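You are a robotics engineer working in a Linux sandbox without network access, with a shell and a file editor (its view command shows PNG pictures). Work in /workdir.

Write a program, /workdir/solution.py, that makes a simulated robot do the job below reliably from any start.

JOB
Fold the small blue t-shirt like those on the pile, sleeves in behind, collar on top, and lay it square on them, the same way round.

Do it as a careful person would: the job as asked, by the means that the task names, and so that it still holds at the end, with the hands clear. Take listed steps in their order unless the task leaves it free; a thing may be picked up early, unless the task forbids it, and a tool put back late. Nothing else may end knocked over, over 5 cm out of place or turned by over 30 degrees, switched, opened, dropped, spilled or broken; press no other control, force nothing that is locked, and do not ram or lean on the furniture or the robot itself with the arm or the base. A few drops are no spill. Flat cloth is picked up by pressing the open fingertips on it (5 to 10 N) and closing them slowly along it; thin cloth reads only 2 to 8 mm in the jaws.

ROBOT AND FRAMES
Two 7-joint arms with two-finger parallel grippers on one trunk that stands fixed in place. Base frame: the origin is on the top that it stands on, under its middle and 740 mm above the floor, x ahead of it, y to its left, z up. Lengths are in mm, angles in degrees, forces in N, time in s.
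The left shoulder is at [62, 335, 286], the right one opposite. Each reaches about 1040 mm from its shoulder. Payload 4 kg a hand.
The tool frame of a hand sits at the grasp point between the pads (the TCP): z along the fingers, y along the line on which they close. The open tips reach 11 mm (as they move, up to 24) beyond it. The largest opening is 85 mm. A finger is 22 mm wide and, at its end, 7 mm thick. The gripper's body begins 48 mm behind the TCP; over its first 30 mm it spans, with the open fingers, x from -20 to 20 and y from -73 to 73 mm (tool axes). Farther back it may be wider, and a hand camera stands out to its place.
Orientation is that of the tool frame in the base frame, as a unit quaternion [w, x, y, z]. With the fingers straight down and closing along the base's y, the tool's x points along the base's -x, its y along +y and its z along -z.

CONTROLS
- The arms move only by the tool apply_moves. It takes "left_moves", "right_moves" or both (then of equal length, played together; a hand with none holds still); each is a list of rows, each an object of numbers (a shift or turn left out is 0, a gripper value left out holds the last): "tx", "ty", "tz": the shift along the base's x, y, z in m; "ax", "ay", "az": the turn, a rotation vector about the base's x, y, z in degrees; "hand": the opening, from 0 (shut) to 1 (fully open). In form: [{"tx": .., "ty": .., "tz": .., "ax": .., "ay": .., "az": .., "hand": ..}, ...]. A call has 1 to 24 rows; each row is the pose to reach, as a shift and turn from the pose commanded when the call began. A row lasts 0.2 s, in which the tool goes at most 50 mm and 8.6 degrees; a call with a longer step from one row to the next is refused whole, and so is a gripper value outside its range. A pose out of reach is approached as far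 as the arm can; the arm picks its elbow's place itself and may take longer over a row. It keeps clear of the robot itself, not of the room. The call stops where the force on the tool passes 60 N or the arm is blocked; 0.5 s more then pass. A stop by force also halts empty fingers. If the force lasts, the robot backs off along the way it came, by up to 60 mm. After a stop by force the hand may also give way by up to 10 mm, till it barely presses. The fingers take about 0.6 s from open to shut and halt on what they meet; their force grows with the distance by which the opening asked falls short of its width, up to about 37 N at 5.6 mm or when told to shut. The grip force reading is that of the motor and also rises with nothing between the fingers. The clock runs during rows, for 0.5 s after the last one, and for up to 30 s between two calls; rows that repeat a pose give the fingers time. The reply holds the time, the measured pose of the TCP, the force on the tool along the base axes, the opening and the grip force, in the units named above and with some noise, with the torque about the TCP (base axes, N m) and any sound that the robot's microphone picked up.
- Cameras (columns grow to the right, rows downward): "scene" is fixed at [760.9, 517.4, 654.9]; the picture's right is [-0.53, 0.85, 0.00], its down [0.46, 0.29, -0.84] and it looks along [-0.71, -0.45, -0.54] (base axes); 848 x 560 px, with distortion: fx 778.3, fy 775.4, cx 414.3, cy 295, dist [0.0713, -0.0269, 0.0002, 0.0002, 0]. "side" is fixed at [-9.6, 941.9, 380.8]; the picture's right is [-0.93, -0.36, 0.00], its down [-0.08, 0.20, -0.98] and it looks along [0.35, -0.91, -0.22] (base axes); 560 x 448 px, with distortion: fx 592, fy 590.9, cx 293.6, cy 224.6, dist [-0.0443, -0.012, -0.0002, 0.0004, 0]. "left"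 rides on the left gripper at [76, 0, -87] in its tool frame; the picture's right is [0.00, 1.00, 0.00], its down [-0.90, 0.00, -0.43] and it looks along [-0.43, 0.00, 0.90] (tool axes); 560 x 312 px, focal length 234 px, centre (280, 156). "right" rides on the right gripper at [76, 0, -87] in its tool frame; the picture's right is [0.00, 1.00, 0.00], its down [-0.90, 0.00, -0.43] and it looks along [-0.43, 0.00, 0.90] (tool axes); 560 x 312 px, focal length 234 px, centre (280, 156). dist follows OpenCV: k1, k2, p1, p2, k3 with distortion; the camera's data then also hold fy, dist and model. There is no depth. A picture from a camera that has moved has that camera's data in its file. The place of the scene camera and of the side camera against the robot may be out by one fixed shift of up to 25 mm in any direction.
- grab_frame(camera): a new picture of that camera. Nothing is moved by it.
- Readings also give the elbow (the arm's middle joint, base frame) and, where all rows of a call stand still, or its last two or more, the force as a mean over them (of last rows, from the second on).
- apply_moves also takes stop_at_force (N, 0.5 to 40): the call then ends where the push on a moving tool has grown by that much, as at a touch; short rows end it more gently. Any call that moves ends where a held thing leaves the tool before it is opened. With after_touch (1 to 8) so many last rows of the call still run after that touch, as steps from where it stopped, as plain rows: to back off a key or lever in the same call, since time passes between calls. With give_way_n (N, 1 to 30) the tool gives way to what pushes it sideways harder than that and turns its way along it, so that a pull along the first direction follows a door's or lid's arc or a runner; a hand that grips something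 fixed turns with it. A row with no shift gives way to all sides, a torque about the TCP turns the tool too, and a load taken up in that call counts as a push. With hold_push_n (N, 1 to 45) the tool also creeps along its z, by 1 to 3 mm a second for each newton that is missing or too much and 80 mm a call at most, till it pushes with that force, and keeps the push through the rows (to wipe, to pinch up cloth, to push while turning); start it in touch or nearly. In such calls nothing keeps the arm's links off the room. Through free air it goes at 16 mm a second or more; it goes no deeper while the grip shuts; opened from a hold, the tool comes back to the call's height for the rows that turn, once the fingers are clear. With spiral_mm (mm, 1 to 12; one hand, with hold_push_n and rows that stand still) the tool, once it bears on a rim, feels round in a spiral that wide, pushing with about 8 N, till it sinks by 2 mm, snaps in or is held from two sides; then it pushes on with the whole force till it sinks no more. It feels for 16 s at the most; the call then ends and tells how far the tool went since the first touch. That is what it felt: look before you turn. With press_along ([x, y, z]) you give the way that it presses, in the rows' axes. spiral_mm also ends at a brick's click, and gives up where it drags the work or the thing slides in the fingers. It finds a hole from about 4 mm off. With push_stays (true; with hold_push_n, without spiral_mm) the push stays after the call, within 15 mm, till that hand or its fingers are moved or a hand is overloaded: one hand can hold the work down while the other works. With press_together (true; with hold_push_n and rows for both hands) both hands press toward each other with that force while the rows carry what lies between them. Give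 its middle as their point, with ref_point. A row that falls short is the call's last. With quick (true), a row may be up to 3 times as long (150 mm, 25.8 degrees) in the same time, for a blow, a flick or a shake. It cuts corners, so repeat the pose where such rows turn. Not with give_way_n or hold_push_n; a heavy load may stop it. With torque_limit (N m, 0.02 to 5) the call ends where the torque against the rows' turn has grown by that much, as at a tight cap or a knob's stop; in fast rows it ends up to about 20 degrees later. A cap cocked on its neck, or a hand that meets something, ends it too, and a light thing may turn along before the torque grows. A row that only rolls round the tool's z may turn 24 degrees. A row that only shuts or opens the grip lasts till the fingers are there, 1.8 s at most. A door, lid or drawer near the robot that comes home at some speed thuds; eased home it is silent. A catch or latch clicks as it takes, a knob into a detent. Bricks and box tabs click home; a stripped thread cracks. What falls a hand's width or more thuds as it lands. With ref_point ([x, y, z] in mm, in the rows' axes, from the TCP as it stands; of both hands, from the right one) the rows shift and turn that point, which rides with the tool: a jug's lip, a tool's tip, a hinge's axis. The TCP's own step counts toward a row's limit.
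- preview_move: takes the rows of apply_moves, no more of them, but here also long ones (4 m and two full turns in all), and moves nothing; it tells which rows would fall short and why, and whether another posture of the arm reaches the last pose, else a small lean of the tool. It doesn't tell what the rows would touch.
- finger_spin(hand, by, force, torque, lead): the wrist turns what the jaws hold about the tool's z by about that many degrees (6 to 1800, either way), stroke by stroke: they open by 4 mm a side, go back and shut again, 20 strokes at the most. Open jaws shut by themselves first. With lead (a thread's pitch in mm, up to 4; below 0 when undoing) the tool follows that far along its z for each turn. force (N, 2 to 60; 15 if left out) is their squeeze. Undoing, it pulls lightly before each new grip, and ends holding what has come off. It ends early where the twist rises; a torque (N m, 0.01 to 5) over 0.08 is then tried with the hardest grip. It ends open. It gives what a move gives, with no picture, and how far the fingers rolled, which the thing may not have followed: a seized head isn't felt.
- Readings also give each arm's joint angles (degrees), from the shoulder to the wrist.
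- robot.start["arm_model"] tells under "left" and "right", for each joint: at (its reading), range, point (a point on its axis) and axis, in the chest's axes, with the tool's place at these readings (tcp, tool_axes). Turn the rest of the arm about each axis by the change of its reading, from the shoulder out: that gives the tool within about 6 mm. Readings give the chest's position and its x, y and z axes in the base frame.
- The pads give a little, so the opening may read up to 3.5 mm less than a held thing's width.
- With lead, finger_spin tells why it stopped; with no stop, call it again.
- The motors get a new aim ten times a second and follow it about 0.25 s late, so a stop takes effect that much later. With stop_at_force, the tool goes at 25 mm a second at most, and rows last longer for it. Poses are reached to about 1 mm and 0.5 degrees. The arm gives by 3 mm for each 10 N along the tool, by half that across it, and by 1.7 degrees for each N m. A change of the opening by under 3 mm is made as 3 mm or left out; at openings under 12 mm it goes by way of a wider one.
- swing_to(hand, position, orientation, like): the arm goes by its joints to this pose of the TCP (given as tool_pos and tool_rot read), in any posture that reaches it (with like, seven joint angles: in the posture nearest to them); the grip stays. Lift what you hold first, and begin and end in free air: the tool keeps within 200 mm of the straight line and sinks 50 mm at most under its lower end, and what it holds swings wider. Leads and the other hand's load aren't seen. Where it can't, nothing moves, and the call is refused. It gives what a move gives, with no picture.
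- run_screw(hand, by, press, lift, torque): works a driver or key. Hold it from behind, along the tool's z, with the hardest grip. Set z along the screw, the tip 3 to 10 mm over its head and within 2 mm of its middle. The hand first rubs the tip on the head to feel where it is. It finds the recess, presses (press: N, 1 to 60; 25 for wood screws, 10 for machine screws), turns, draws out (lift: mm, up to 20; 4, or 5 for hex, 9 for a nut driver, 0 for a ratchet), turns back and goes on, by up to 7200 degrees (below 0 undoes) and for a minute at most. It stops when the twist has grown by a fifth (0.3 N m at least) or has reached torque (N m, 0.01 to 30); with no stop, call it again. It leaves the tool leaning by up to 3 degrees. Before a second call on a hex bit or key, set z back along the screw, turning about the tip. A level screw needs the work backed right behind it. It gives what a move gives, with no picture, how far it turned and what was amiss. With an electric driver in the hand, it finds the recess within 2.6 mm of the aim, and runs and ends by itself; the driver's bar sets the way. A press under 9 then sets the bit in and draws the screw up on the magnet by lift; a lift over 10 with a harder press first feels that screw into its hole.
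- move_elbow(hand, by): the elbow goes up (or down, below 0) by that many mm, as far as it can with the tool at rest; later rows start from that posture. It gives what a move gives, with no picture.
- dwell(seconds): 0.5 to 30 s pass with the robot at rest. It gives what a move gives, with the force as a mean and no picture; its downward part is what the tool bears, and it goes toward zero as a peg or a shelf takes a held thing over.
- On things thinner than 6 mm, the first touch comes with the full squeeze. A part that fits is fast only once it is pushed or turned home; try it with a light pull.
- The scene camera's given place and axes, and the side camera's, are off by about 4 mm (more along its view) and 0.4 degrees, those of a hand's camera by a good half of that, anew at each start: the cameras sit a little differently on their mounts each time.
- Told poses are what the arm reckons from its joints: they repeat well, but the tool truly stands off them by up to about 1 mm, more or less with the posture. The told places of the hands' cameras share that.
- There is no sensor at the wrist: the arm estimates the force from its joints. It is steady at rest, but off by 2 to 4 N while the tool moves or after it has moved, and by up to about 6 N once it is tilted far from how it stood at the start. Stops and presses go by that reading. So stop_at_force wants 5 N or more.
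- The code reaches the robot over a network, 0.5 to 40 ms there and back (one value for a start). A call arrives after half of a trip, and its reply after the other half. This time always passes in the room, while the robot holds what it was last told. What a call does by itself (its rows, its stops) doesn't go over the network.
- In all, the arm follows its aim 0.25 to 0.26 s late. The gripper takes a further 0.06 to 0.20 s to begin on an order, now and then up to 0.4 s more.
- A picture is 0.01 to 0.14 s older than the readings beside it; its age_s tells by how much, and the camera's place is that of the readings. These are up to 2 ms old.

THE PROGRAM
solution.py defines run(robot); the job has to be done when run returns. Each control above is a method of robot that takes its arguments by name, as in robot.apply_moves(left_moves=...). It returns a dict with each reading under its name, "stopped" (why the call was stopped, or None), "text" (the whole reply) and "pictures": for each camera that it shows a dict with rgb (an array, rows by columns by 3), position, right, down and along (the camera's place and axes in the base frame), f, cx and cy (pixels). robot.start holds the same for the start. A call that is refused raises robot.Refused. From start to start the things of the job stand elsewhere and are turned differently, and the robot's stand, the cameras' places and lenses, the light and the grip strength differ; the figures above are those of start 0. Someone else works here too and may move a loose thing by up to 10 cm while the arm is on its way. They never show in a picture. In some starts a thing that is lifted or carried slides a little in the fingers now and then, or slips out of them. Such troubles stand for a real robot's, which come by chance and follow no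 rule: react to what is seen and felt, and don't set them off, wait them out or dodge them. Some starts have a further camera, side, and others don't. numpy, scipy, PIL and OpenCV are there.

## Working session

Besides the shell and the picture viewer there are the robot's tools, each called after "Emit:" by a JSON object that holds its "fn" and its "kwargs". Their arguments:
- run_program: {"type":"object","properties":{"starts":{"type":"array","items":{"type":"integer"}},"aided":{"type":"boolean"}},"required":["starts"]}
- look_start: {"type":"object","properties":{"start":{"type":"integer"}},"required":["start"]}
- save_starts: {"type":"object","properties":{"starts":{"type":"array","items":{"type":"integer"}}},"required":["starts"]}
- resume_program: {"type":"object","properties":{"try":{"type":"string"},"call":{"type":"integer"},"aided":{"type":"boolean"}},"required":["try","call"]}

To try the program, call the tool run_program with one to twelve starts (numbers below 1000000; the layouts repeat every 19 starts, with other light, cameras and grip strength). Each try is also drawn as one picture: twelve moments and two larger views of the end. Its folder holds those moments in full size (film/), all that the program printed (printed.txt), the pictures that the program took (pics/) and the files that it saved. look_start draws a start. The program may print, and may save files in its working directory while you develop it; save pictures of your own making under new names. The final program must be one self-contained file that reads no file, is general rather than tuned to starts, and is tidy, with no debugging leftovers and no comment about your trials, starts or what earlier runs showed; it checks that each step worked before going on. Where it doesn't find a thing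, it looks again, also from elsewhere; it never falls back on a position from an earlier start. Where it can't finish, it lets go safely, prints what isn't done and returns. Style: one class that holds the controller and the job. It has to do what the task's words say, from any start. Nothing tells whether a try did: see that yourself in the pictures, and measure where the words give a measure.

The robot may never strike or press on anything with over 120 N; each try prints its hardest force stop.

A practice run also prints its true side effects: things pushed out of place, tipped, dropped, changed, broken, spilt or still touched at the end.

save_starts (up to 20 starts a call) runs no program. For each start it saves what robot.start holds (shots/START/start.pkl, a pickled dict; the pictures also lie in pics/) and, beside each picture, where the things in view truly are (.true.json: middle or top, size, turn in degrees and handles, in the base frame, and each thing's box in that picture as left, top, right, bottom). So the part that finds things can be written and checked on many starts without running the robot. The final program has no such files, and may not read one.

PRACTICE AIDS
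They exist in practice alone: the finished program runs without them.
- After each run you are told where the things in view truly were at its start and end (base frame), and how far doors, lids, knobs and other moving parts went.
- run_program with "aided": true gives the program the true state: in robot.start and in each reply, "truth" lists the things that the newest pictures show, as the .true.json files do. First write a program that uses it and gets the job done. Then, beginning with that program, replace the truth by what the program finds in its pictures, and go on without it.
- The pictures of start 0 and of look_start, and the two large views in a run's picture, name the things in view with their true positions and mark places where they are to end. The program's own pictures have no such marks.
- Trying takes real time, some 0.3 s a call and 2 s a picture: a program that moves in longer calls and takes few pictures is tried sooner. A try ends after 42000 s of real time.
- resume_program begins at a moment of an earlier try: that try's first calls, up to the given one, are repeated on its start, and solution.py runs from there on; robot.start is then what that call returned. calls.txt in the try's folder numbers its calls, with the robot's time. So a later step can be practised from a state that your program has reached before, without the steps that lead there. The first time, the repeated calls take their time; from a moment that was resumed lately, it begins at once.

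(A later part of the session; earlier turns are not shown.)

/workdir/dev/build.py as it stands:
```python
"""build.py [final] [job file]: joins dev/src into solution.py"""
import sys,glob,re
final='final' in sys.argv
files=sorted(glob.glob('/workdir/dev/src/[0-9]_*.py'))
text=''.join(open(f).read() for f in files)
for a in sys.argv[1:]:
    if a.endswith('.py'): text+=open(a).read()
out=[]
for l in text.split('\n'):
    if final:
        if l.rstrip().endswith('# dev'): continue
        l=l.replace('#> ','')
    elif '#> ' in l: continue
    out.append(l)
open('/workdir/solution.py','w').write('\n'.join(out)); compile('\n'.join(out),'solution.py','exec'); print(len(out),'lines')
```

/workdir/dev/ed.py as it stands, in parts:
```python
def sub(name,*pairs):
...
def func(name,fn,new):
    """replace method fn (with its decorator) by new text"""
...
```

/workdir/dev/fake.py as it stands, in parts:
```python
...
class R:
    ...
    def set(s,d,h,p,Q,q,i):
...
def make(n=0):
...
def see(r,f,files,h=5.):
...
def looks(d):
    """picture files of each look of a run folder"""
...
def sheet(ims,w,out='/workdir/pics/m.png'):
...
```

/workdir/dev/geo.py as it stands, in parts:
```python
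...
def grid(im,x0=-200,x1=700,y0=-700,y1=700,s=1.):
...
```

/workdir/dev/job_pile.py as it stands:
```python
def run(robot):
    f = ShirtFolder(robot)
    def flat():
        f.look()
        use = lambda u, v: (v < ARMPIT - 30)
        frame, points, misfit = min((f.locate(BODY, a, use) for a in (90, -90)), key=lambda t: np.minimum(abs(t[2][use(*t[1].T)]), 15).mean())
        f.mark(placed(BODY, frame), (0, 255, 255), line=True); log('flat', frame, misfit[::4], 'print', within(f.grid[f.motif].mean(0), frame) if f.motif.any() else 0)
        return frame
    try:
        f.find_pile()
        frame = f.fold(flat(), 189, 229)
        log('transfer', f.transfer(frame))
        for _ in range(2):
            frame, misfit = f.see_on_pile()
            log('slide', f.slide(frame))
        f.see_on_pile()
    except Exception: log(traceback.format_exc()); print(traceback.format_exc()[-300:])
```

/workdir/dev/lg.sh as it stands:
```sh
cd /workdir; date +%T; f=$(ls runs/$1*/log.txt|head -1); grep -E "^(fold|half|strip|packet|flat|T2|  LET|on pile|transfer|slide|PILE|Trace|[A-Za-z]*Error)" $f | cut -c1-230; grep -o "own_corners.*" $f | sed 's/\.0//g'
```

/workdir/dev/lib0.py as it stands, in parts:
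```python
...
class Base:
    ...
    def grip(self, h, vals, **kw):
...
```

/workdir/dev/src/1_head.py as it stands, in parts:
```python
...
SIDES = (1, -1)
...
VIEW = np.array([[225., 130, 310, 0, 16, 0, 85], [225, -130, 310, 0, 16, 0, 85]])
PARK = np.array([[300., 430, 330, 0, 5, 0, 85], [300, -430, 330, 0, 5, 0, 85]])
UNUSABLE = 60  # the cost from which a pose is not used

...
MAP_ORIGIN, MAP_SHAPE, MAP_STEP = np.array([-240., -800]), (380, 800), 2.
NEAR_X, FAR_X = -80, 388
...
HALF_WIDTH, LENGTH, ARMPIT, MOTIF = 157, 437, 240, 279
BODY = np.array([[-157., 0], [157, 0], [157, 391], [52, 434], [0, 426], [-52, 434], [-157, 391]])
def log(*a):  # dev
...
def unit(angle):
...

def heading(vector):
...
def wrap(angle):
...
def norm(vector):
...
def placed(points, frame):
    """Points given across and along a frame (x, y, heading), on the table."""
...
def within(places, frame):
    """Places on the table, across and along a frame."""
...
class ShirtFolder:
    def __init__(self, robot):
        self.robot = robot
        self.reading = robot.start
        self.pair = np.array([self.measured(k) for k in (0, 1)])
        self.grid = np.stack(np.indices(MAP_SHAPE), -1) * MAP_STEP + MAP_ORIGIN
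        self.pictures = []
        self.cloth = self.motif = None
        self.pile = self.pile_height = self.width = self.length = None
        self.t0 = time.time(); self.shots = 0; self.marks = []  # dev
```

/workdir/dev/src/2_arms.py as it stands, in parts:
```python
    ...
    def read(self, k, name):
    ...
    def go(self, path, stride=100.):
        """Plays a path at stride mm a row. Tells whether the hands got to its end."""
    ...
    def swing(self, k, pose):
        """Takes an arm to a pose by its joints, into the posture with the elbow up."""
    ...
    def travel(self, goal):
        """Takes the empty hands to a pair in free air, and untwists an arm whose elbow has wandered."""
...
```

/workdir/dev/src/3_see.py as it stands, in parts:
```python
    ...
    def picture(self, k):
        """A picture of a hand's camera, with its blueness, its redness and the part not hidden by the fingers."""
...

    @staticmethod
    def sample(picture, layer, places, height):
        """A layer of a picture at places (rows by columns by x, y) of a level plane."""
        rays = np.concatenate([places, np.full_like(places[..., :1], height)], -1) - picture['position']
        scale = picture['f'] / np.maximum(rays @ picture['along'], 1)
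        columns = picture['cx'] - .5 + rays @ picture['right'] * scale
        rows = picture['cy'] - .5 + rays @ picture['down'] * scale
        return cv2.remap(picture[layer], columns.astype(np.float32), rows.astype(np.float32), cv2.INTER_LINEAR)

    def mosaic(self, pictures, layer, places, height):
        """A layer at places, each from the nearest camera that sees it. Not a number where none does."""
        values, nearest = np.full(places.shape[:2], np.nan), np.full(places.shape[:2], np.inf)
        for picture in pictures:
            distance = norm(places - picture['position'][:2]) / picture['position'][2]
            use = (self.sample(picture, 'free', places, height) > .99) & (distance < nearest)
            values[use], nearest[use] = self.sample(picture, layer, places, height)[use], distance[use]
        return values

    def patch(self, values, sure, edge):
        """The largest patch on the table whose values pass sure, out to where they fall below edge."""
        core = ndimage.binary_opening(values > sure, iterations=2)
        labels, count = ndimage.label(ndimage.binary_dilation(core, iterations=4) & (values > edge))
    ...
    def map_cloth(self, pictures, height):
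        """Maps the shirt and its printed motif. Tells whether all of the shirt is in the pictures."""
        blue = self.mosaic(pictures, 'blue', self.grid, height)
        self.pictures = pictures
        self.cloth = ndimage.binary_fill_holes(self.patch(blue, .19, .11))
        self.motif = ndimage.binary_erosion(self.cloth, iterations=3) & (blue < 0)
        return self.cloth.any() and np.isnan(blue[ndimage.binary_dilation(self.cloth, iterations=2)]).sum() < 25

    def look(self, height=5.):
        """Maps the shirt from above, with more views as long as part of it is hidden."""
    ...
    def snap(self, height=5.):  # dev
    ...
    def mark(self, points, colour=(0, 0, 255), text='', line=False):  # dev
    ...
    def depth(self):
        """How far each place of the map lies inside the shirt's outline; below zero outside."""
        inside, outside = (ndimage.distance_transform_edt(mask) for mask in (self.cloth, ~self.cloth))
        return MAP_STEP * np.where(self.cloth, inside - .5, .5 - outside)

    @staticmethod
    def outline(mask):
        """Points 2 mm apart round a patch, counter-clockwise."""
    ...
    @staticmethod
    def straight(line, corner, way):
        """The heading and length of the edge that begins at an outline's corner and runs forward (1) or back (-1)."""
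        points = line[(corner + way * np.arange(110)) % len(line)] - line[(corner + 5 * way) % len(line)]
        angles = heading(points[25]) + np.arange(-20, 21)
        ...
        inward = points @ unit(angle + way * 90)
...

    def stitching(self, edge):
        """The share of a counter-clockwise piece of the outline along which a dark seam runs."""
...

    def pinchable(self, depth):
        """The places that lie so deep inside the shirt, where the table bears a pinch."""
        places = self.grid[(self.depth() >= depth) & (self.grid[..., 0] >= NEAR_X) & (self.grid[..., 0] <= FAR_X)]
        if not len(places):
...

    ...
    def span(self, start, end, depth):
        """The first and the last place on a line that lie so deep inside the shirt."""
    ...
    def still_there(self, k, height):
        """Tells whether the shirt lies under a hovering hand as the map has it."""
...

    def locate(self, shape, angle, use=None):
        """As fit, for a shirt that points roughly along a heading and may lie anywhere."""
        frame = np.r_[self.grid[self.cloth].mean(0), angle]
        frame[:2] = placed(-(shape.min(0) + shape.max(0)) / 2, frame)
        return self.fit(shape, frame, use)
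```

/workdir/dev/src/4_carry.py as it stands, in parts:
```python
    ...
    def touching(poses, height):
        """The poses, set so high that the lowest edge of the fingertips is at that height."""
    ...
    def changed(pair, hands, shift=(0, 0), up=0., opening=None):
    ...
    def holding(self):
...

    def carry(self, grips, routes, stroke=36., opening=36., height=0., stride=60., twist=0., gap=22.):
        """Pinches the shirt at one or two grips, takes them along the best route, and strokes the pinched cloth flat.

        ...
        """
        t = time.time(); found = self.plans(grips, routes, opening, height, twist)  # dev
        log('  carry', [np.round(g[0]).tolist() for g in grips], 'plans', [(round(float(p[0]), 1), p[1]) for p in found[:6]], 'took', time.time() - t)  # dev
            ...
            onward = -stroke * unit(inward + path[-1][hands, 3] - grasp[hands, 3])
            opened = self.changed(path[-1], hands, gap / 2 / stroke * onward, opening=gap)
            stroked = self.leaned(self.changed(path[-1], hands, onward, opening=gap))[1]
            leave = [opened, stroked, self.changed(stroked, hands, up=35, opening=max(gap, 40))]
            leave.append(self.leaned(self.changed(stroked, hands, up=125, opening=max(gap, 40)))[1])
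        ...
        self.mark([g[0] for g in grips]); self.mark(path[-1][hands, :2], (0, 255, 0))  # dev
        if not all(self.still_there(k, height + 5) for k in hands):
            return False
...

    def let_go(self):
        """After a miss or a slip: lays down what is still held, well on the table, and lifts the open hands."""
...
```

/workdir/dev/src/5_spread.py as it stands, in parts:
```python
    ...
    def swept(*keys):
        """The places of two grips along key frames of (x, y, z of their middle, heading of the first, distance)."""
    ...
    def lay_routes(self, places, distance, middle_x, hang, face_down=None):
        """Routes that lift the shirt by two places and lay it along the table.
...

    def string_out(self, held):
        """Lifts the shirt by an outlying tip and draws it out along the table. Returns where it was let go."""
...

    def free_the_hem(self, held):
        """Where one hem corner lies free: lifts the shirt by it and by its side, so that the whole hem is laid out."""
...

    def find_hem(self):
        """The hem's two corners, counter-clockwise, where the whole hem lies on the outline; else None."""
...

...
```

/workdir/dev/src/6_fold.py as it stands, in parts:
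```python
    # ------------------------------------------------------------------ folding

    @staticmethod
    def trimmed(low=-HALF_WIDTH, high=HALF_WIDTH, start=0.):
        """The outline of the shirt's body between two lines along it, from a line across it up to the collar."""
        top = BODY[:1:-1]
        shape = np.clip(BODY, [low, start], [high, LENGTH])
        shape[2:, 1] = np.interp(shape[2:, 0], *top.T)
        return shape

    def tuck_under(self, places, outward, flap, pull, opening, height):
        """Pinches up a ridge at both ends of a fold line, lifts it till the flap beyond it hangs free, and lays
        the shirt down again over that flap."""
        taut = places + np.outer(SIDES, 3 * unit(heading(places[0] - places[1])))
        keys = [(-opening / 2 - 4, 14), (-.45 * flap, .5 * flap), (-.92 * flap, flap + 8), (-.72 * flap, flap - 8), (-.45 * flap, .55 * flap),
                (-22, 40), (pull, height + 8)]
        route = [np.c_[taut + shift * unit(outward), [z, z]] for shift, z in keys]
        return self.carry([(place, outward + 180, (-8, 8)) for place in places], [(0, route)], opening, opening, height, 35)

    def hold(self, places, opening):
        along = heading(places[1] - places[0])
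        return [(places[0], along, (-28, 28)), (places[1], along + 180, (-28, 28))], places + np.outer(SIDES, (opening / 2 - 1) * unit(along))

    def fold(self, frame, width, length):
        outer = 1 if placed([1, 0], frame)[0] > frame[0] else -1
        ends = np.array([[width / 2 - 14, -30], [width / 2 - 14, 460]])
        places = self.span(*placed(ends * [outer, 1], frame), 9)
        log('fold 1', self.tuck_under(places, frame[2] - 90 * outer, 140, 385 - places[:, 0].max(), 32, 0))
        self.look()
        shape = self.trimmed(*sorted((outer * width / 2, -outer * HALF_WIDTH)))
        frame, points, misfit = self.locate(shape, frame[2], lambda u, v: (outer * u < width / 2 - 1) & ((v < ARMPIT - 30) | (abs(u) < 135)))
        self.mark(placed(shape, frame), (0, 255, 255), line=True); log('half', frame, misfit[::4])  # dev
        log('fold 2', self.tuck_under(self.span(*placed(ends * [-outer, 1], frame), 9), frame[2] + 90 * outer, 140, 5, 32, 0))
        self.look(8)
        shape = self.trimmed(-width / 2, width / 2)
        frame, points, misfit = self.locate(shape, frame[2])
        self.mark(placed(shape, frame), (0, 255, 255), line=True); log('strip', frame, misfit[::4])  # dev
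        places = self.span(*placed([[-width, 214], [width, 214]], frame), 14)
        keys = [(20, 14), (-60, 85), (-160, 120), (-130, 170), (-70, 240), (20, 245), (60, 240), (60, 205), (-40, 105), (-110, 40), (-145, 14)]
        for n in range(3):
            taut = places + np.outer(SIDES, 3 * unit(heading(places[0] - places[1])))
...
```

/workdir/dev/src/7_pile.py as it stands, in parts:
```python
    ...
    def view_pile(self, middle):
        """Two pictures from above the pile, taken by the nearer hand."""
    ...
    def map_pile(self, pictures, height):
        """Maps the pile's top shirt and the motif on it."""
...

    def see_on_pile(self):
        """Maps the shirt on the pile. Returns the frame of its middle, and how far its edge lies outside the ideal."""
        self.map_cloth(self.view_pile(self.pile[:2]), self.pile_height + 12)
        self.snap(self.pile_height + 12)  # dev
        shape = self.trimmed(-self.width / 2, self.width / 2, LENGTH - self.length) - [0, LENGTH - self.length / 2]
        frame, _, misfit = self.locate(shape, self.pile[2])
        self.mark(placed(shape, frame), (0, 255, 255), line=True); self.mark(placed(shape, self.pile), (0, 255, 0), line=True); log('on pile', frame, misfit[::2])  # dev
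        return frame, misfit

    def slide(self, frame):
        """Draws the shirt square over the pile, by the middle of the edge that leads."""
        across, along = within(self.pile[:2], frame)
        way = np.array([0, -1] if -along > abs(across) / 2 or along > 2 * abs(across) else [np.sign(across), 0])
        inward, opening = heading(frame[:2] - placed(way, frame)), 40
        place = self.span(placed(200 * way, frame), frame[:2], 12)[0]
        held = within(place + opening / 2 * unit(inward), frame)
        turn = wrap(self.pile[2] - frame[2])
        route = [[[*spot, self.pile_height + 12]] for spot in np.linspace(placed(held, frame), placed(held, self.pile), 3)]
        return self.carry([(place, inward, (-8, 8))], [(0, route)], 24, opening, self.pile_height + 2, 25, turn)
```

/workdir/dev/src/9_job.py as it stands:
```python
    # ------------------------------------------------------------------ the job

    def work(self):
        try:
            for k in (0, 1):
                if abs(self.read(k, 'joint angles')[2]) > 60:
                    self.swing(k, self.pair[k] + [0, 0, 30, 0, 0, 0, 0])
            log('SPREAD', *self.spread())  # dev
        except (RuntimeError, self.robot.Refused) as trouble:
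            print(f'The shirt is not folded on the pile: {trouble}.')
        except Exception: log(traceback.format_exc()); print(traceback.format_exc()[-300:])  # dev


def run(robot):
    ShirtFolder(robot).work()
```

View /workdir/pics/m.png

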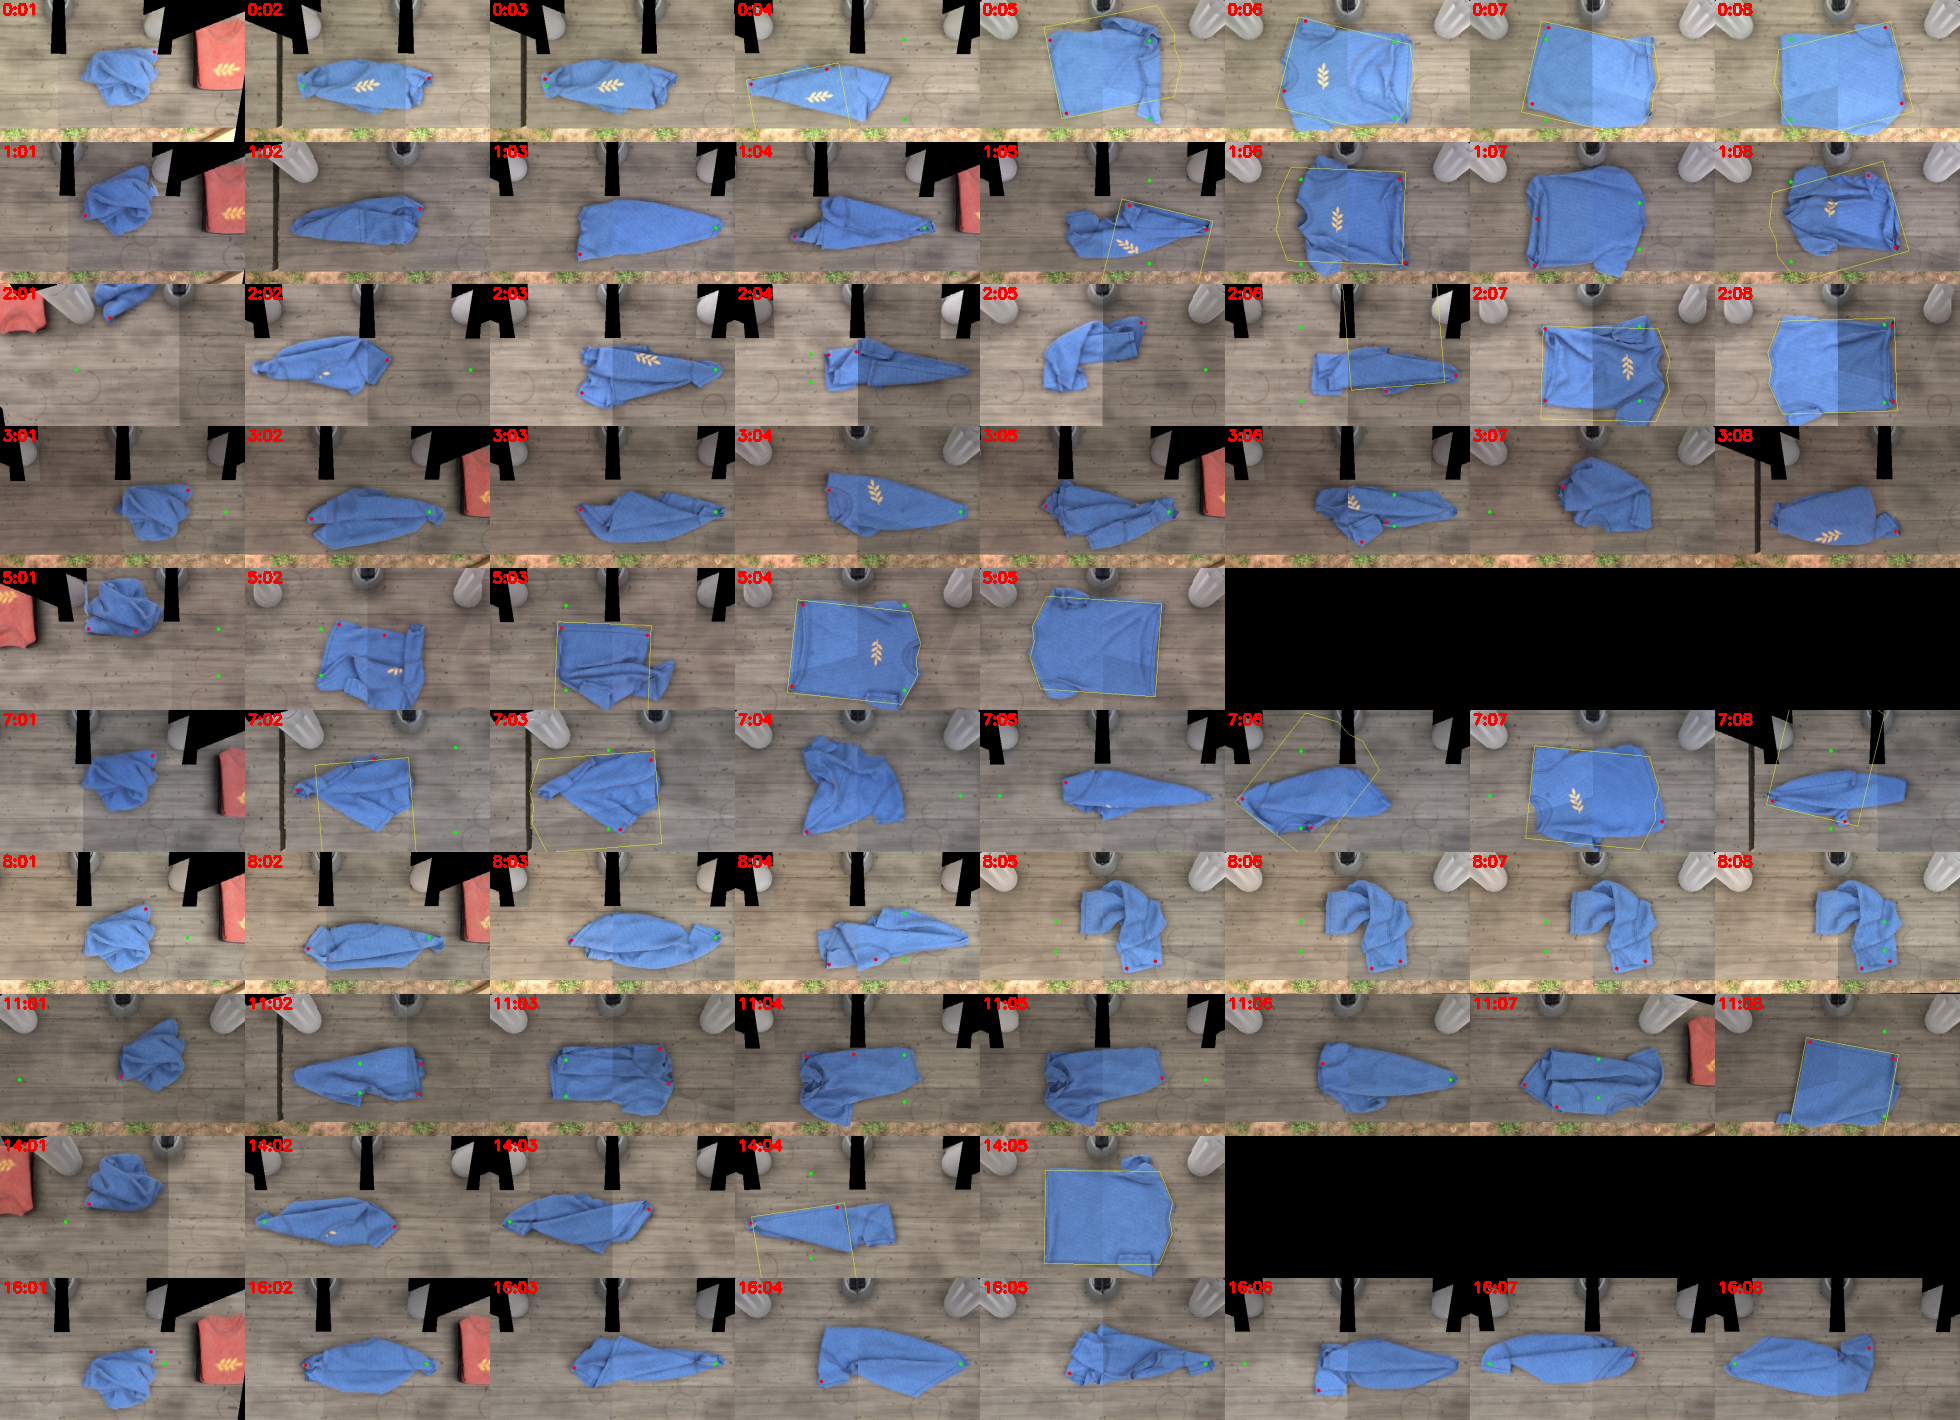

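```bash
cd /workdir/dev; python3 - <<'E'
from ed import *
func('3','straight','')
func('3','stitching','')
func('3','fit','''
    @staticmethod
    def edge(shape, use=None):
        """Points round a polygon, as far as use(across, along) picks them."""
        points = np.concatenate([np.linspace(a, b, int(norm(b - a) / 8) + 2)[1:-1] for a, b in zip(shape, np.roll(shape, -1, 0))])
        return points if use is None else points[use(*points.T)]

    def misfit(self, points, frame):
        """How deep points given in a frame lie inside the shirt."""
        index = (placed(points, frame) - MAP_ORIGIN) / MAP_STEP
        return ndimage.map_coordinates(self.depth, index.T, order=1, mode='nearest')

    def fit(self, points, frame, scales=(20, 3)):
        """The frame nearby that lays the points on the shirt's outline."""
        def misfit(change):
            return self.misfit(points, frame + change / [1, 1, 3])

        for scale in scales:
            frame = frame + least_squares(misfit, np.zeros(3), loss='cauchy', f_scale=scale).x / [1, 1, 3]
        return frame
''')
func('3','locate','''
    def locate(self, shape, angle, use=None):
        """The frame of a shirt of that shape, which points roughly along a heading and may lie anywhere."""
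        frame = np.r_[self.grid[self.cloth].mean(0), angle]
        frame[:2] = placed(-(shape.min(0) + shape.max(0)) / 2, frame)
        return self.fit(self.edge(shape, use), frame)
''')
func('3','depth','')
sub('3',"""        self.motif = ndimage.binary_erosion(self.cloth, iterations=3) & (blue < 0)
""","""        inside, outside = (ndimage.distance_transform_edt(mask) for mask in (self.cloth, ~self.cloth))
        self.depth = MAP_STEP * ndimage.gaussian_filter(np.where(self.cloth, inside - .5, .5 - outside), .7)
        self.motif = (self.depth > 6) & (blue < 0)
""",'"""Maps the shirt and its printed motif. Tells whether all of the shirt is in the pictures."""','"""Maps the shirt, how deep each place lies inside it, and its motif. Tells whether all of it is seen."""')
sub('1',"self.cloth = self.motif = None","self.cloth = self.depth = self.motif = None")
import re
p='src/3_see.py'; s=open(p).read().replace('self.depth()','self.depth'); open(p,'w').write(s)
func('5','free_the_hem','')
func('5','find_hem','''
    def find_end(self, collar, held):
        """The frame in which the shirt's hem or its collar end best matches the outline, and how well (1 at best).

        The end that was last held counts for less: a lip may be turned under there.
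        """
        edge = self.edge(BODY, lambda u, v: (v > 392) | (abs(v - 170) < 40) if collar else v < 150)
        inside = np.array(list(itertools.product(range(-135, 136, 15), np.arange(20, 250, 15) + 130 * collar)))
        tolerance = np.where(abs(edge[:, 0]) < HALF_WIDTH, 5 if collar else 8, 14)

        def match(frame):
            score = np.exp(-(self.misfit(edge, frame) / tolerance) ** 2).mean() - 2 * np.mean(self.misfit(inside, frame) < 0)
            if self.motif.sum() > 50:
                score -= .3 * np.clip(norm(within(self.grid[self.motif].mean(0), frame) - [0, MOTIF]) / 40 - .7, -.3, 1)
            return score - .3 * (held is not None and norm(placed([0, 400 * collar], frame) - held) < 100)

        line, frames = self.outline(self.cloth), []
        for i in range(0, len(line), 3):
            ahead = np.roll(line, -i, 0)[:200]
            end = ahead[np.argmin(abs(norm(ahead - line[i]) - 300))]
            frame = np.r_[(line[i] + end) / 2, heading(end - line[i]) + 90]
            frames.append(np.r_[placed([0, 394], frame), frame[2] + 180] if collar else frame)
        frame = max((self.fit(edge, frame, [5]) for frame in sorted(frames, key=match)[-8:]), key=match)
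        return match(frame), frame
''')
E
python3 build.py; cat > t5.py <<'E'
from fake import *
import glob,cv2,time
r,f=make(0); S.log=lambda *a:0; ims=[]
for d in sorted(glob.glob('/workdir/runs/007_*'),key=lambda d:int(d.split('start')[-1])):
    out=[]
    for n,files in enumerate(looks(d),1):
        see(r,f,files)
        if not f.cloth.any(): continue
        (a,fa),(b,fb)=f.find_end(0,None),f.find_end(1,None)
        out.append(f'{n}:{f.cloth.sum()*4/1000:.0f}k {a:.2f} {b:.2f}')
        if max(a,b)>.4:
            for s,fr,c in ((a,fa,(0,255,255)),(b,fb,(0,0,255))):
                if s>.4: f.mark(S.placed(S.BODY,fr),c,line=True)
            ims.append((d.split('start')[-1]+':'+out[-1],f.image))
    print(d.split('start')[-1],' | '.join(out))
sheet(ims,326)
E
python3 t5.py
```

```text
833 lines
0 1:36k -0.58 -0.88 | 2:57k -0.50 -0.94 | 3:57k -0.51 -0.94 | 4:57k -0.46 -0.87 | 5:103k 0.59 0.51 | 6:134k 0.91 1.05 | 7:119k 0.68 0.63 | 8:128k 0.94 0.78
1 1:37k -0.46 -0.87 | 2:52k -0.24 -0.75 | 3:69k 0.05 -0.37 | 4:51k -0.20 -0.79 | 5:57k -0.33 -0.70 | 6:113k 0.60 0.67 | 7:118k 0.79 0.57 | 8:89k 0.21 0.17
2 1:36k -0.60 -0.97 | 2:56k -0.55 -0.68 | 3:63k -0.34 -0.85 | 4:50k -0.27 -0.82 | 5:50k -0.46 -0.65 | 6:55k -0.37 -0.86 | 7:116k 0.29 0.48 | 8:126k 0.71 0.93
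3 1:35k -0.61 -0.97 | 2:59k -0.07 -0.52 | 3:57k -0.48 -0.63 | 4:66k -0.32 -0.49 | 5:58k -0.11 -0.54 | 6:57k -0.63 -1.14 | 7:57k 0.11 -0.27 | 8:55k -0.07 -0.52
5 1:37k -0.57 -0.88 | 2:83k 0.40 0.04 | 3:81k 0.67 0.08 | 4:135k 1.03 0.85 | 5:134k 0.91 0.75
7 1:37k -0.52 -0.89 | 2:61k 0.10 -0.37 | 3:67k 0.26 -0.09 | 4:78k 0.50 0.04 | 5:50k -0.48 -0.75 | 6:73k -0.20 -0.44 | 7:125k 0.81 0.56 | 8:52k -0.51 -0.84
8 1:36k -0.58 -0.90 | 2:53k -0.25 -0.74 | 3:65k -0.28 -0.50 | 4:63k -0.28 -0.71 | 5:56k -0.12 -0.51 | 6:55k -0.12 -0.51 | 7:56k -0.13 -0.50 | 8:55k -0.12 -0.49
11 1:36k -0.60 -0.87 | 2:59k -0.07 -0.61 | 3:78k 0.29 -0.24 | 4:71k 0.31 -0.25 | 5:71k 0.31 -0.25 | 6:68k 0.21 -0.36 | 7:79k -0.15 -0.23 | 8:86k 0.91 0.30
14 1:36k -0.60 -0.88 | 2:53k -0.37 -0.75 | 3:61k -0.32 -0.49 | 4:55k -0.27 -0.83 | 5:136k 0.93 0.84
16 1:36k -0.61 -0.88 | 2:56k -0.24 -0.53 | 3:53k -0.42 -0.79 | 4:80k -0.10 -0.34 | 5:60k -0.07 -0.48 | 6:63k -0.17 -0.57 | 7:64k -0.21 -0.54 | 8:74k -0.16 -0.45
```

View /workdir/pics/m.png

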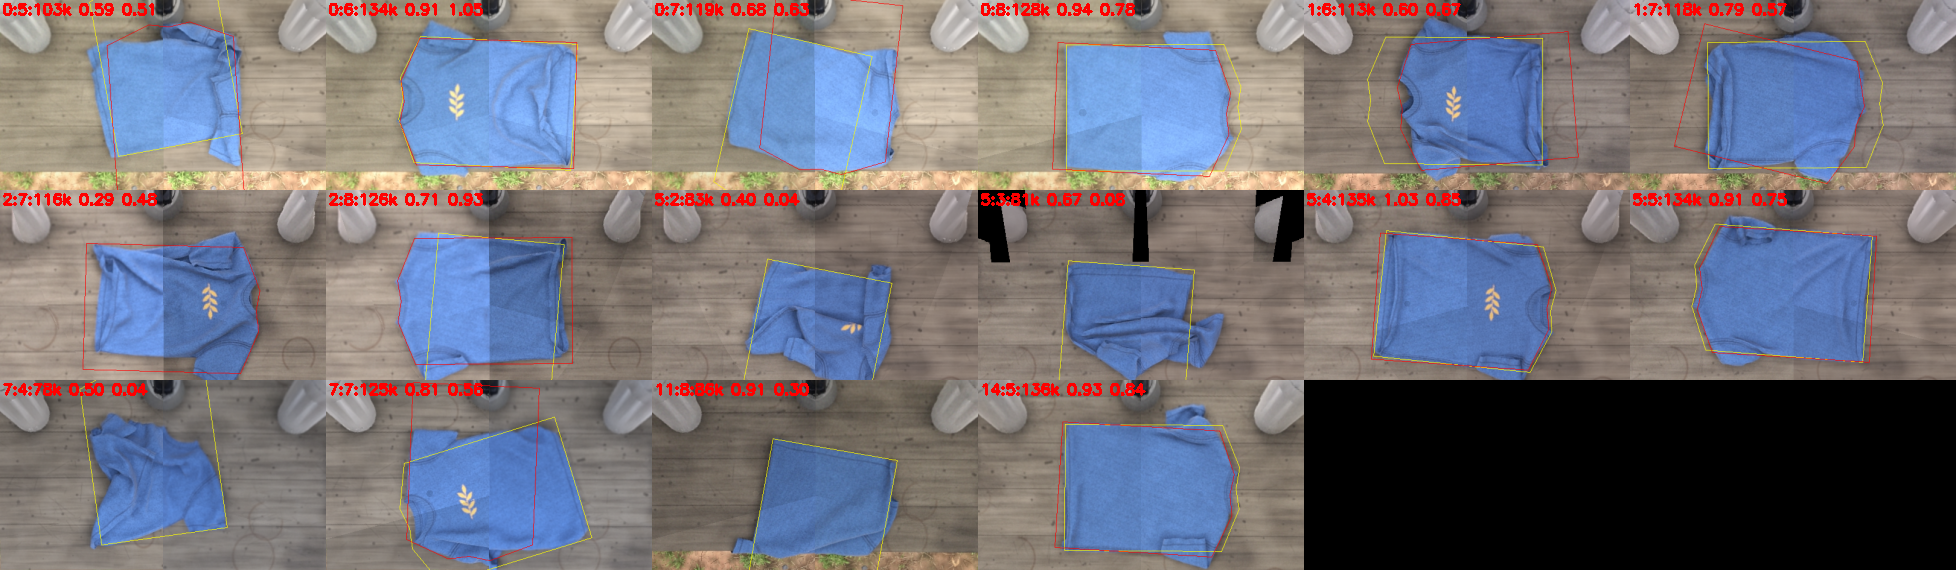

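```bash
cd /workdir/dev; python3 - <<'E'
from ed import *
func('3','corners','''
    @staticmethod
    def sharpness(line):
        """How sharply an outline turns at each point: 1 at a square corner, below 0 in a notch."""
        return wrap(heading(np.roll(line, -12, 0) - line) - heading(line - np.roll(line, 12, 0))) / 90
''')
func('3','pinchable','''
    def off_pile(self, places):
        """How far places lie outside the pile's outline."""
        return (abs(within(places, self.pile)) - [self.width / 2, self.length / 2]).max(-1)

    def workable(self, places):
        """Tells for each place whether the bare table bears a pinch there."""
        return (places[..., 0] >= NEAR_X) & (places[..., 0] <= FAR_X) & (self.off_pile(places) > 40)
''')
func('3','inset','''
    def inset(self, point, depth):
        """The nearest workable place that lies so deep inside the shirt."""
        distance = norm(self.grid - point) + 1000 * (self.depth < depth) + 2000 * ~self.workable(self.grid)
        return self.grid.reshape(-1, 2)[np.argmin(distance)]
''')
func('5','string_out','''
    def draw_out(self, grip, **pinch):
        """Lifts the shirt by one grip and draws it out along the table."""
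        middle, far = self.grid[self.cloth].mean(0), min(340, abs(self.pile[1]) - 180)
        over = [max(middle[0], 150), np.clip(middle[1], -170, 170)] if abs(middle[1]) < 330 else [270, middle[1]]
        routes = []
        for way in SIDES:
            keys = [[*grip[0], 0], [*grip[0], 40 + pinch['height']], [*(grip[0] + middle) / 2, 220], [*over, 480],
                    [260, -way * 190, 520], [260, way * (far - 40), 45], [260, way * far, 10]]
            routes.append((0, np.array(self.swept(*np.pad(keys, ((0, 0), (0, 2)))))[:, :1]))
        return self.carry([grip], routes, stride=80, twist=None, **pinch)

    def lift_by_tip(self, held):
        """Draws the shirt out by the tip that lies farthest from where it was last held, or takes it off the pile."""
        on_pile = np.where(self.off_pile(self.grid) < -45, self.depth, 0) * self.chance.uniform(.5, 1, MAP_SHAPE)
        if on_pile.max() > 20 and (self.cloth & self.workable(self.grid)).sum() < 1500:
            place = self.grid.reshape(-1, 2)[np.argmax(on_pile)]
            return self.draw_out((place, self.pile[2], (-45, 45)), height=self.pile_height + 4, opening=60)
        line = self.outline(self.cloth)
        reach = norm(line - (self.grid[self.cloth].mean(0) if held is None else held))
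        tips = np.flatnonzero(reach == ndimage.maximum_filter1d(reach, 31, mode='wrap'))
        order = np.argsort(self.chance.normal(-reach[tips], 40 * self.misses))
        for i in np.r_[tips[order], np.arange(0, len(line), 30)]:
            inward = heading(line[norm(line - line[i]) < 45].mean(0) - line[i] +
                             3 * unit(heading(line[(i + 5) % len(line)] - line[i - 5]) + 90))
            done = self.draw_out((self.inset(line[i] + 14 * unit(inward), 9), inward, (-30, 30)), height=2 - min(self.misses, 3))
            if done is not None:
                return done
        return None

    def lift_by_two(self, places, middle_x, face_down=None):
        """Lifts the shirt by two places, with the cloth taut between them, and lays it out along the table."""
        places, opening = np.array([self.inset(place, 4) for place in places]), 32
        along, distance = heading(places[1] - places[0]), norm(places[1] - places[0]) - opening + 5
        if distance < 135:
            return None
        grips = [(places[0], along, (-28, 28)), (places[1], along + 180, (-28, 28))]
        return self.carry(grips, self.lay_routes(places, distance, middle_x, 400, face_down), 28, opening, -min(self.misses, 2))

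    def find_edges(self, held):
        """Long straight pieces of the outline that begin at a corner, as (merit, two places), the best first."""
        line = self.outline(self.cloth)
        sharp, found = self.sharpness(line), []
        corners = np.flatnonzero((sharp > .45) & (sharp == ndimage.maximum_filter1d(sharp, 21, mode='wrap')))
        for corner, way in itertools.product(corners, SIDES):
            index = (corner + way * np.arange(190)) % len(line)
            edge, options = line[index] - line[corner], []
            for n in np.flatnonzero(abs(norm(edge) - 265) < 60):
                along, inward = unit(heading(edge[n]) + np.array([0, 90 * way]))
                aside = edge[:n] @ inward
                dent = (np.minimum(np.maximum.accumulate(-aside), np.maximum.accumulate(-aside[::-1])[::-1]) + aside).max()
                merit = min(sharp[corner], 1) + .6 * min(sharp[index[n]], 1) - abs(norm(edge[n]) - 310) / 130 + aside.min() / 70 - dent / 15
                if held is not None and norm(line[corner] + edge[n] / 2 - held) < 90:
                    merit -= 1
                options.append((merit, [self.inset(line[corner] + 12 * along, 8), self.inset(line[index[n]] - 14 * along, 9)]))
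            found += sorted(options, key=lambda option: option[0])[-1:]
        return sorted(found, key=lambda option: self.chance.normal(-option[0], .2 * self.misses))
''')
func('5','spread','''
    def lift_by_end(self, collar, frame):
        """Lifts the shirt by both shoulders or both corners of the hem, and lays it out face up."""
        line = within(self.outline(self.cloth), frame)
        if collar:
            places = [line[np.argmin(norm((line - [side * 140, 398]) * [2, 1]))] - [0, 6] for side in SIDES]
        else:
            places = [line[np.argmin(norm(line - [side * 230, -75]))] + [-side * 11, 3] for side in SIDES]
        return self.lift_by_two(placed(places, frame), 220, frame[2] + 180 * (self.face_up() != collar))

    def face_up(self):
        return self.motif.sum() * MAP_STEP ** 2 > 500

    def lifts(self, held, history):
        """The ways to go on spreading the shirt, the most promising first, as (name, method, arguments)."""
        ends = [(*self.find_end(collar, held), collar) for collar in (False, True)]
        log('  ends', *[x for e in ends for x in e[:2]])  # dev
        (hem_match, hem, _), (top_match, top, _) = ends
        if min(hem_match, top_match) > .55 and abs(wrap(hem[2] - top[2])) < 15:
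            whole_hem = within(hem[:2], top)[1] < 12 or history[-1:] == ['shoulders']
            order = [0, 1] if self.face_up() and whole_hem and history[-2:] != ['hem'] * 2 else [1, 0]
        else:
            order = np.argsort([-hem_match, -top_match - .1])
        going_round = len(history) > 6 and set(history[-7:]) <= {'hem', 'shoulders'}
        for match, frame, collar in (ends[i] for i in order):
            if match > .45 and not going_round and self.misses < 3:
                yield 'shoulders' if collar else 'hem', self.lift_by_end, (collar, frame)
        if history and history[-2:] != ['edge'] * 2:
            for merit, places in self.find_edges(held):
                log('  edge', merit, *places)  # dev
                if merit > .85 - .2 * history[-4:].count('tip'):
                    yield 'edge', self.lift_by_two, (places, 235)
        yield 'tip', self.lift_by_tip, (held,)

    def spread(self):
        """Works on the shirt till it lies flat and face up along the table. Returns its frame."""
        held, history = None, []
        while True:
            self.look()
            if self.face_up():
                frame = self.lying_as(BODY, 90 * np.sign(self.grid[self.motif].mean(0)[1] - self.grid[self.cloth].mean(0)[1]))
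                if frame is not None and abs(abs(frame[2]) - 90) < 14 and (abs(placed([0, 220], frame) - [230, 0]) < [50, 100]).all():
                    return frame
            for name, lift, arguments in self.lifts(held, history):
                done = lift(*arguments)
                if done is not None:
                    self.mark([], text=name); log('OP', name, done)  # dev
                    held = self.released if done else None
                    history.append(name)
                    break
            else:
                raise RuntimeError('no part of the shirt is in reach')
''')
open('src/6_fold.py','w').write('''    # ------------------------------------------------------------------ folding

    @staticmethod
    def trimmed(low, high, start=0.):
        """The outline of the shirt's body between two lines along it, from a line across it up to the collar."""
        shape = np.clip(BODY, [low, start], [high, LENGTH])
        shape[2:, 1] = np.interp(shape[2:, 0], *BODY[:1:-1].T)
        return shape

    def lying_as(self, shape, angle):
        """The shirt's frame if it lies face up in that shape, roughly along a heading; else None."""
        def sleeveless(across, along):
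            return (abs(across) < 130) | (along < ARMPIT - 30)

        frame, edge = self.locate(shape, angle, sleeveless), self.edge(shape, sleeveless)
        folded = np.isin(edge[:, 0], shape[:2, 0]) & (abs(edge[:, 0]) < HALF_WIDTH) | (edge[:, 1] == shape[0, 1]) & (shape[0, 1] > 0)
        wrong = abs(self.misfit(edge, frame)) / np.where(folded, 16, 11)
        motif = within(self.grid[self.motif].mean(0), frame) - [0, MOTIF] if self.face_up() else np.full(2, np.inf)
        self.mark(placed(shape, frame), (0, 255, 255), line=True); log('  lying', frame, 'wrong', np.percentile(wrong, 90), wrong.max(), 'motif', np.clip(motif, -999, 999), self.misfit(edge, frame)[::4] if np.median(wrong) < .5 else '')  # dev
        return frame if np.percentile(wrong, 90) < 1 and wrong.max() < 1.8 and norm(motif) < 16 else None

    def tuck_under(self, places, outward, flap, pull):
        """Pinches up a ridge at both ends of a fold line, lifts it till the flap beyond it hangs free, and lays
        the shirt down again over that flap, drawn outward by pull."""
        opening = 32
        taut = places + np.outer(SIDES, 4 * unit(heading(places[0] - places[1])))
        keys = [(-opening / 2 - 4, 14), (-.45 * flap, .5 * flap), (-.92 * flap, flap + 8), (-.72 * flap, flap - 8),
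                (-.45 * flap, .55 * flap), (-22, 40), (pull, 8)]
        route = [np.c_[taut + shift * unit(outward), [z, z]] for shift, z in keys]
        grips = [(place, outward + 180, (-8, 8)) for place in places]
        return self.workable(places).all() and self.carry(grips, [(0, route)], opening, opening, -min(self.misses, 2), 35)

    def tuck_side(self, frame, side):
        """Folds one side in behind, with its sleeve."""
        line = self.width / 2 - 14
        places = self.span(*placed([[side * (line - 2), -30], [side * line, LENGTH + 30]], frame), 9)
        outward = frame[2] - 90 * side
        return self.tuck_under(places, outward, 140, FAR_X - 3 - places[:, 0].max() if unit(outward)[0] > 0 else 21)

    def tuck_hem(self, frame):
        """Folds the hem in behind, so far that the pinch for the last fold will hold it too."""
        line = (LENGTH - self.length) / 2 + 27
        return self.tuck_under(self.span(*placed([[-self.width, line], [self.width, line]], frame), 14), frame[2] + 180, line + 2, 10)

    def fold(self, frame):
        """Folds the flat shirt and lays it on the pile. Tells whether all steps worked."""
        half, outer = self.width / 2 - 7, 1 if unit(frame[2])[1] > 0 else -1
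        shapes = [BODY, self.trimmed(*sorted((outer * half, -outer * HALF_WIDTH))), self.trimmed(-half, half),
                  self.trimmed(-half, half, (LENGTH - self.length) / 2 + 25)]
        steps = [lambda: self.tuck_side(frame, outer), lambda: self.tuck_side(frame, -outer),
                 lambda: self.tuck_hem(frame), lambda: self.lay_on_pile(frame)]
        stage = 0
        for _ in range(len(steps) + 3):
            done = steps[stage]()
            self.mark([], text=f'fold{stage}'); log('OP fold', stage, done)  # dev
            if done and stage == len(steps) - 1:
                return True
            self.look(8)
            for stage in range(min(stage + 1, len(steps) - 1), stage - 1, -1):
                found = self.lying_as(shapes[stage], frame[2])
                if found is not None:
                    frame = found
                    break
            else:
                return False
        return False

''')
func('7','transfer','''
    def lay_on_pile(self, frame):
        """Lifts the shirt at its last fold, so that the hem's part falls in behind, and lays it on the pile, collar first."""
        self.find_pile()
        line, hang, top = LENGTH - self.length + 5, self.length - 22, self.pile_height
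        places = self.span(*placed([[-self.width, line], [self.width, line]], frame), 18)
        middle, angle, distance = places.mean(0), heading(places[0] - places[1]), norm(places[0] - places[1]) + 6
        end, high = angle + wrap(self.pile[2] - frame[2]), top + hang + 40
        routes = []
        for short in (0, 8, 16, 30, 50, 80, 110, 140, 170):
            def over(along):
                return placed([0, self.length / 2 - along], self.pile) + short * np.sign(unit(self.pile[2])[0]) * unit(self.pile[2])

            keys = [[*middle + along * unit(frame[2]), z, angle] for along, z in ((0, 0), (20, 14), (60, 110), (100, 200), (100, high))]
            keys += [[290, np.clip(self.pile[1], -120, 120), high, angle], [290, np.clip(self.pile[1], -250, 250), high, end],
                     [max(over(0)[0], 270), over(0)[1], high, end], [*over(2), high, end], [*over(2), high - 5, end]]
            keys += [[*over(along), top + z, end] for along, z in
                     ((2, hang + 15), (17, hang - 20), (hang / 2, hang / 2), (hang - 35, 42), (hang - 5, 14))]
            routes.append((short / 2, self.swept(*[key + [distance] for key in keys])))
        return self.carry([(place, frame[2], (-8, 8)) for place in places], routes, 32, 40, 1 - min(self.misses, 2), 45)
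''')
func('7','find_pile','''
    def pile_sightings(self):
        """Rough places of the pile: where it last was, then where views of both ends of the table show it."""
        if self.pile is not None:
            yield self.pile[:2]
        for x, y, z in ((220, 500, 360), (120, 600, 420), (330, 400, 460)):
            self.travel(np.array([[x, side * y, z, 0, 0, 0, 85.] for side in SIDES]))
            top = self.map_pile([self.picture(k) for k in (0, 1)], 40)[0]
            if top.any():
                yield self.grid[top].mean(0)

    def find_pile(self):
        """Measures the pile: the frame of its middle, which points to its collar, its size and its height."""
        for place in self.pile_sightings():
            pictures = self.view_pile(place)
            motifs = [self.grid[self.map_pile([picture], 0)[1]] for picture in pictures]
            if min(map(len, motifs)) < 50:
                continue
            feet = np.array([motif.mean(0) for motif in motifs])
            slopes = [(picture['position'][:2] - foot) / picture['position'][2] for picture, foot in zip(pictures, feet)]
            height = (feet[0] - feet[1]) @ (slopes[1] - slopes[0]) / norm(slopes[1] - slopes[0]) ** 2
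            edge = self.outline(self.map_pile(pictures, height - 5)[0])
            middle, _, angle = cv2.minAreaRect(edge.astype(np.float32))
            angle += 90 * np.round(wrap(heading(middle - feet[0] - height * slopes[0]) - angle) / 90)
            width, length = np.ptp(within(edge, np.r_[middle, angle]), axis=0) + [7, 10]
            log('PILE', np.array(middle), angle, height, width, length)  # dev
            if 150 < width < 240 and 190 < length < 280 and 5 < height < 150:
                self.pile, self.pile_height, self.width, self.length = np.r_[middle, angle], height + 8, width, length
                return
        raise RuntimeError('the pile is not to be seen')
''')
func('7','see_on_pile','''
    def see_on_pile(self):
        """Maps the shirt on the pile. Returns the frame of its middle, or None where it is not neatly folded."""
        self.map_cloth(self.view_pile(self.pile[:2]), self.pile_height + 12)
        self.snap(self.pile_height + 12)  # dev
        if not self.face_up():
            return None
        shape = self.trimmed(-self.width / 2, self.width / 2, LENGTH - self.length) - [0, LENGTH - self.length / 2]
        frame = self.locate(shape, self.pile[2])
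        misfit = self.misfit(self.edge(shape), frame)
        size = np.ptp(within(self.outline(self.cloth), frame), axis=0) - [self.width, self.length]
        self.mark(placed(shape, frame), (0, 255, 255), line=True); self.mark(placed(shape, self.pile), (0, 255, 0), line=True); log('ONPILE', within(frame[:2], self.pile), wrap(frame[2] - self.pile[2]), 'size', size, misfit[::2])  # dev
        return frame if abs(size).max() < 22 and -25 < misfit.min() and misfit.max() < 15 else None

    def square_up(self):
        """Tells whether the shirt lies neat and square on the pile, after drawing it into place where needed."""
        corners = np.array(list(itertools.product(SIDES, repeat=2))) * [self.width / 2, self.length / 2]
        for slides_left in range(3, -1, -1):
            frame = self.see_on_pile()
            if frame is None:
                return False
            off = max(abs(within(placed(corners, frame), self.pile) - corners).max(), self.off_pile(self.outline(self.cloth)).max())
            log('  off', off)  # dev
            if off < 18 or not slides_left or self.slide(frame) is None:
                return off < 24
''')
open('src/9_job.py','w').write('''    # ------------------------------------------------------------------ the job

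    def work(self):
        try:
            for k in (0, 1):
                if abs(self.read(k, 'joint angles')[2]) > 60:
                    self.swing(k, self.pair[k] + [0, 0, 30, 0, 0, 0, 0])
            self.find_pile()
            while not (self.fold(self.spread()) and self.square_up()):
                print('The fold did not come out neatly: beginning again.')
            self.travel(VIEW)
        except (RuntimeError, self.robot.Refused) as trouble:
            print(f'The shirt is not folded on the pile: {trouble}.')
        except Exception: log(traceback.format_exc()); print(traceback.format_exc()[-300:])  # dev


def run(robot):
    ShirtFolder(robot).work()
''')
sub('1',"        self.t0 =","        self.released = None\n        self.carries = self.misses = 0\n        self.chance = np.random.default_rng(0)\n        self.t0 =",
"UNUSABLE = 60","MOST_CARRIES = 16\nUNUSABLE = 60")
s=open('src/4_carry.py').read()
a=s.index("        if not all(self.still_there"); b=s.index("    def let_go")
s=s[:a]+'''        self.misses += 1
        if not all(self.still_there(k, height + 5) for k in hands):
            return False
        pinch = [self.changed(grasp, hands, up=up) for up in (55, 12, 0)]
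        for shift, left in ((.25, .5), (.5, .2)):
            pinch.append(self.changed(grasp, hands, shift * opening * unit(inward), opening=left * opening))
            pinch[-1][hands] = self.touching(pinch[-1][hands], height)
        if not (self.go(pinch + [self.changed(pinch[-1], hands, opening=0)], 65)
                and self.go(path[:1], stride) and self.holding() == sorted(hands)):
            return self.let_go()
        if not self.go(path[1:] + path[-1:], stride):
            done = np.argmin([norm(pair[hands, :3] - self.pair[hands, :3]).sum() for pair in path])
            if done < len(path) / 2 or norm(self.pair[hands, :3] - path[-1][hands, :3]).max() > 90:
                self.go(list(itertools.takewhile(lambda pair: abs(pair[hands, 1]).max() > 190, path[done::-1])), stride)
                return self.let_go()
            self.go(path[done:], stride)
        self.released, self.misses = path[-1][hands, :2].mean(0), 0
        return self.go(leave, 50) or self.let_go()

'''+s[b:]
s=s.replace("        t = time.time(); found","        if self.carries >= MOST_CARRIES:\n            raise RuntimeError('it does not come to lie smooth')\n        t = time.time(); found").replace("        self.misses += 1\n","        self.carries += 1\n        self.misses += 1\n")
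s=s.replace(", twist=0., gap=22.)",", twist=0.)").replace("gap / 2 / stroke * onward, opening=gap","11 / stroke * onward, opening=22").replace("opening=gap)","opening=22)").replace("max(gap, 40)","40")
open('src/4_carry.py','w').write(s)
E
python3 build.py; cat > t6.py <<'E'
from fake import *
import glob,cv2,time
r,f=make(0); S.log=lambda *a:0; ims=[]
f.width,f.length,f.pile_height,f.pile=189,229,42,np.array([164,920,180.])
for d in sorted(glob.glob('/workdir/runs/007_*'),key=lambda d:int(d.split('start')[-1])):
    for n,files in enumerate(looks(d),1):
        see(r,f,files)
        if n==1 or f.cloth.sum()*4>100000 or (d[-2:]=='t8' and n>5): continue
        e=f.find_edges(None)
        if e: f.mark(e[0][1]); f.mark(e[0][1],line=True)
        ims.append((d.split('start')[-1]+f':{n} '+' '.join(f'{x[0]:.2f}' for x in e[:2]),f.image))
sheet(ims,217)
E
python3 t6.py
```

```text
948 lines
Still running in the background as job /tmp/bash_jobs.1000/007485383b78 (pid 5237).
```

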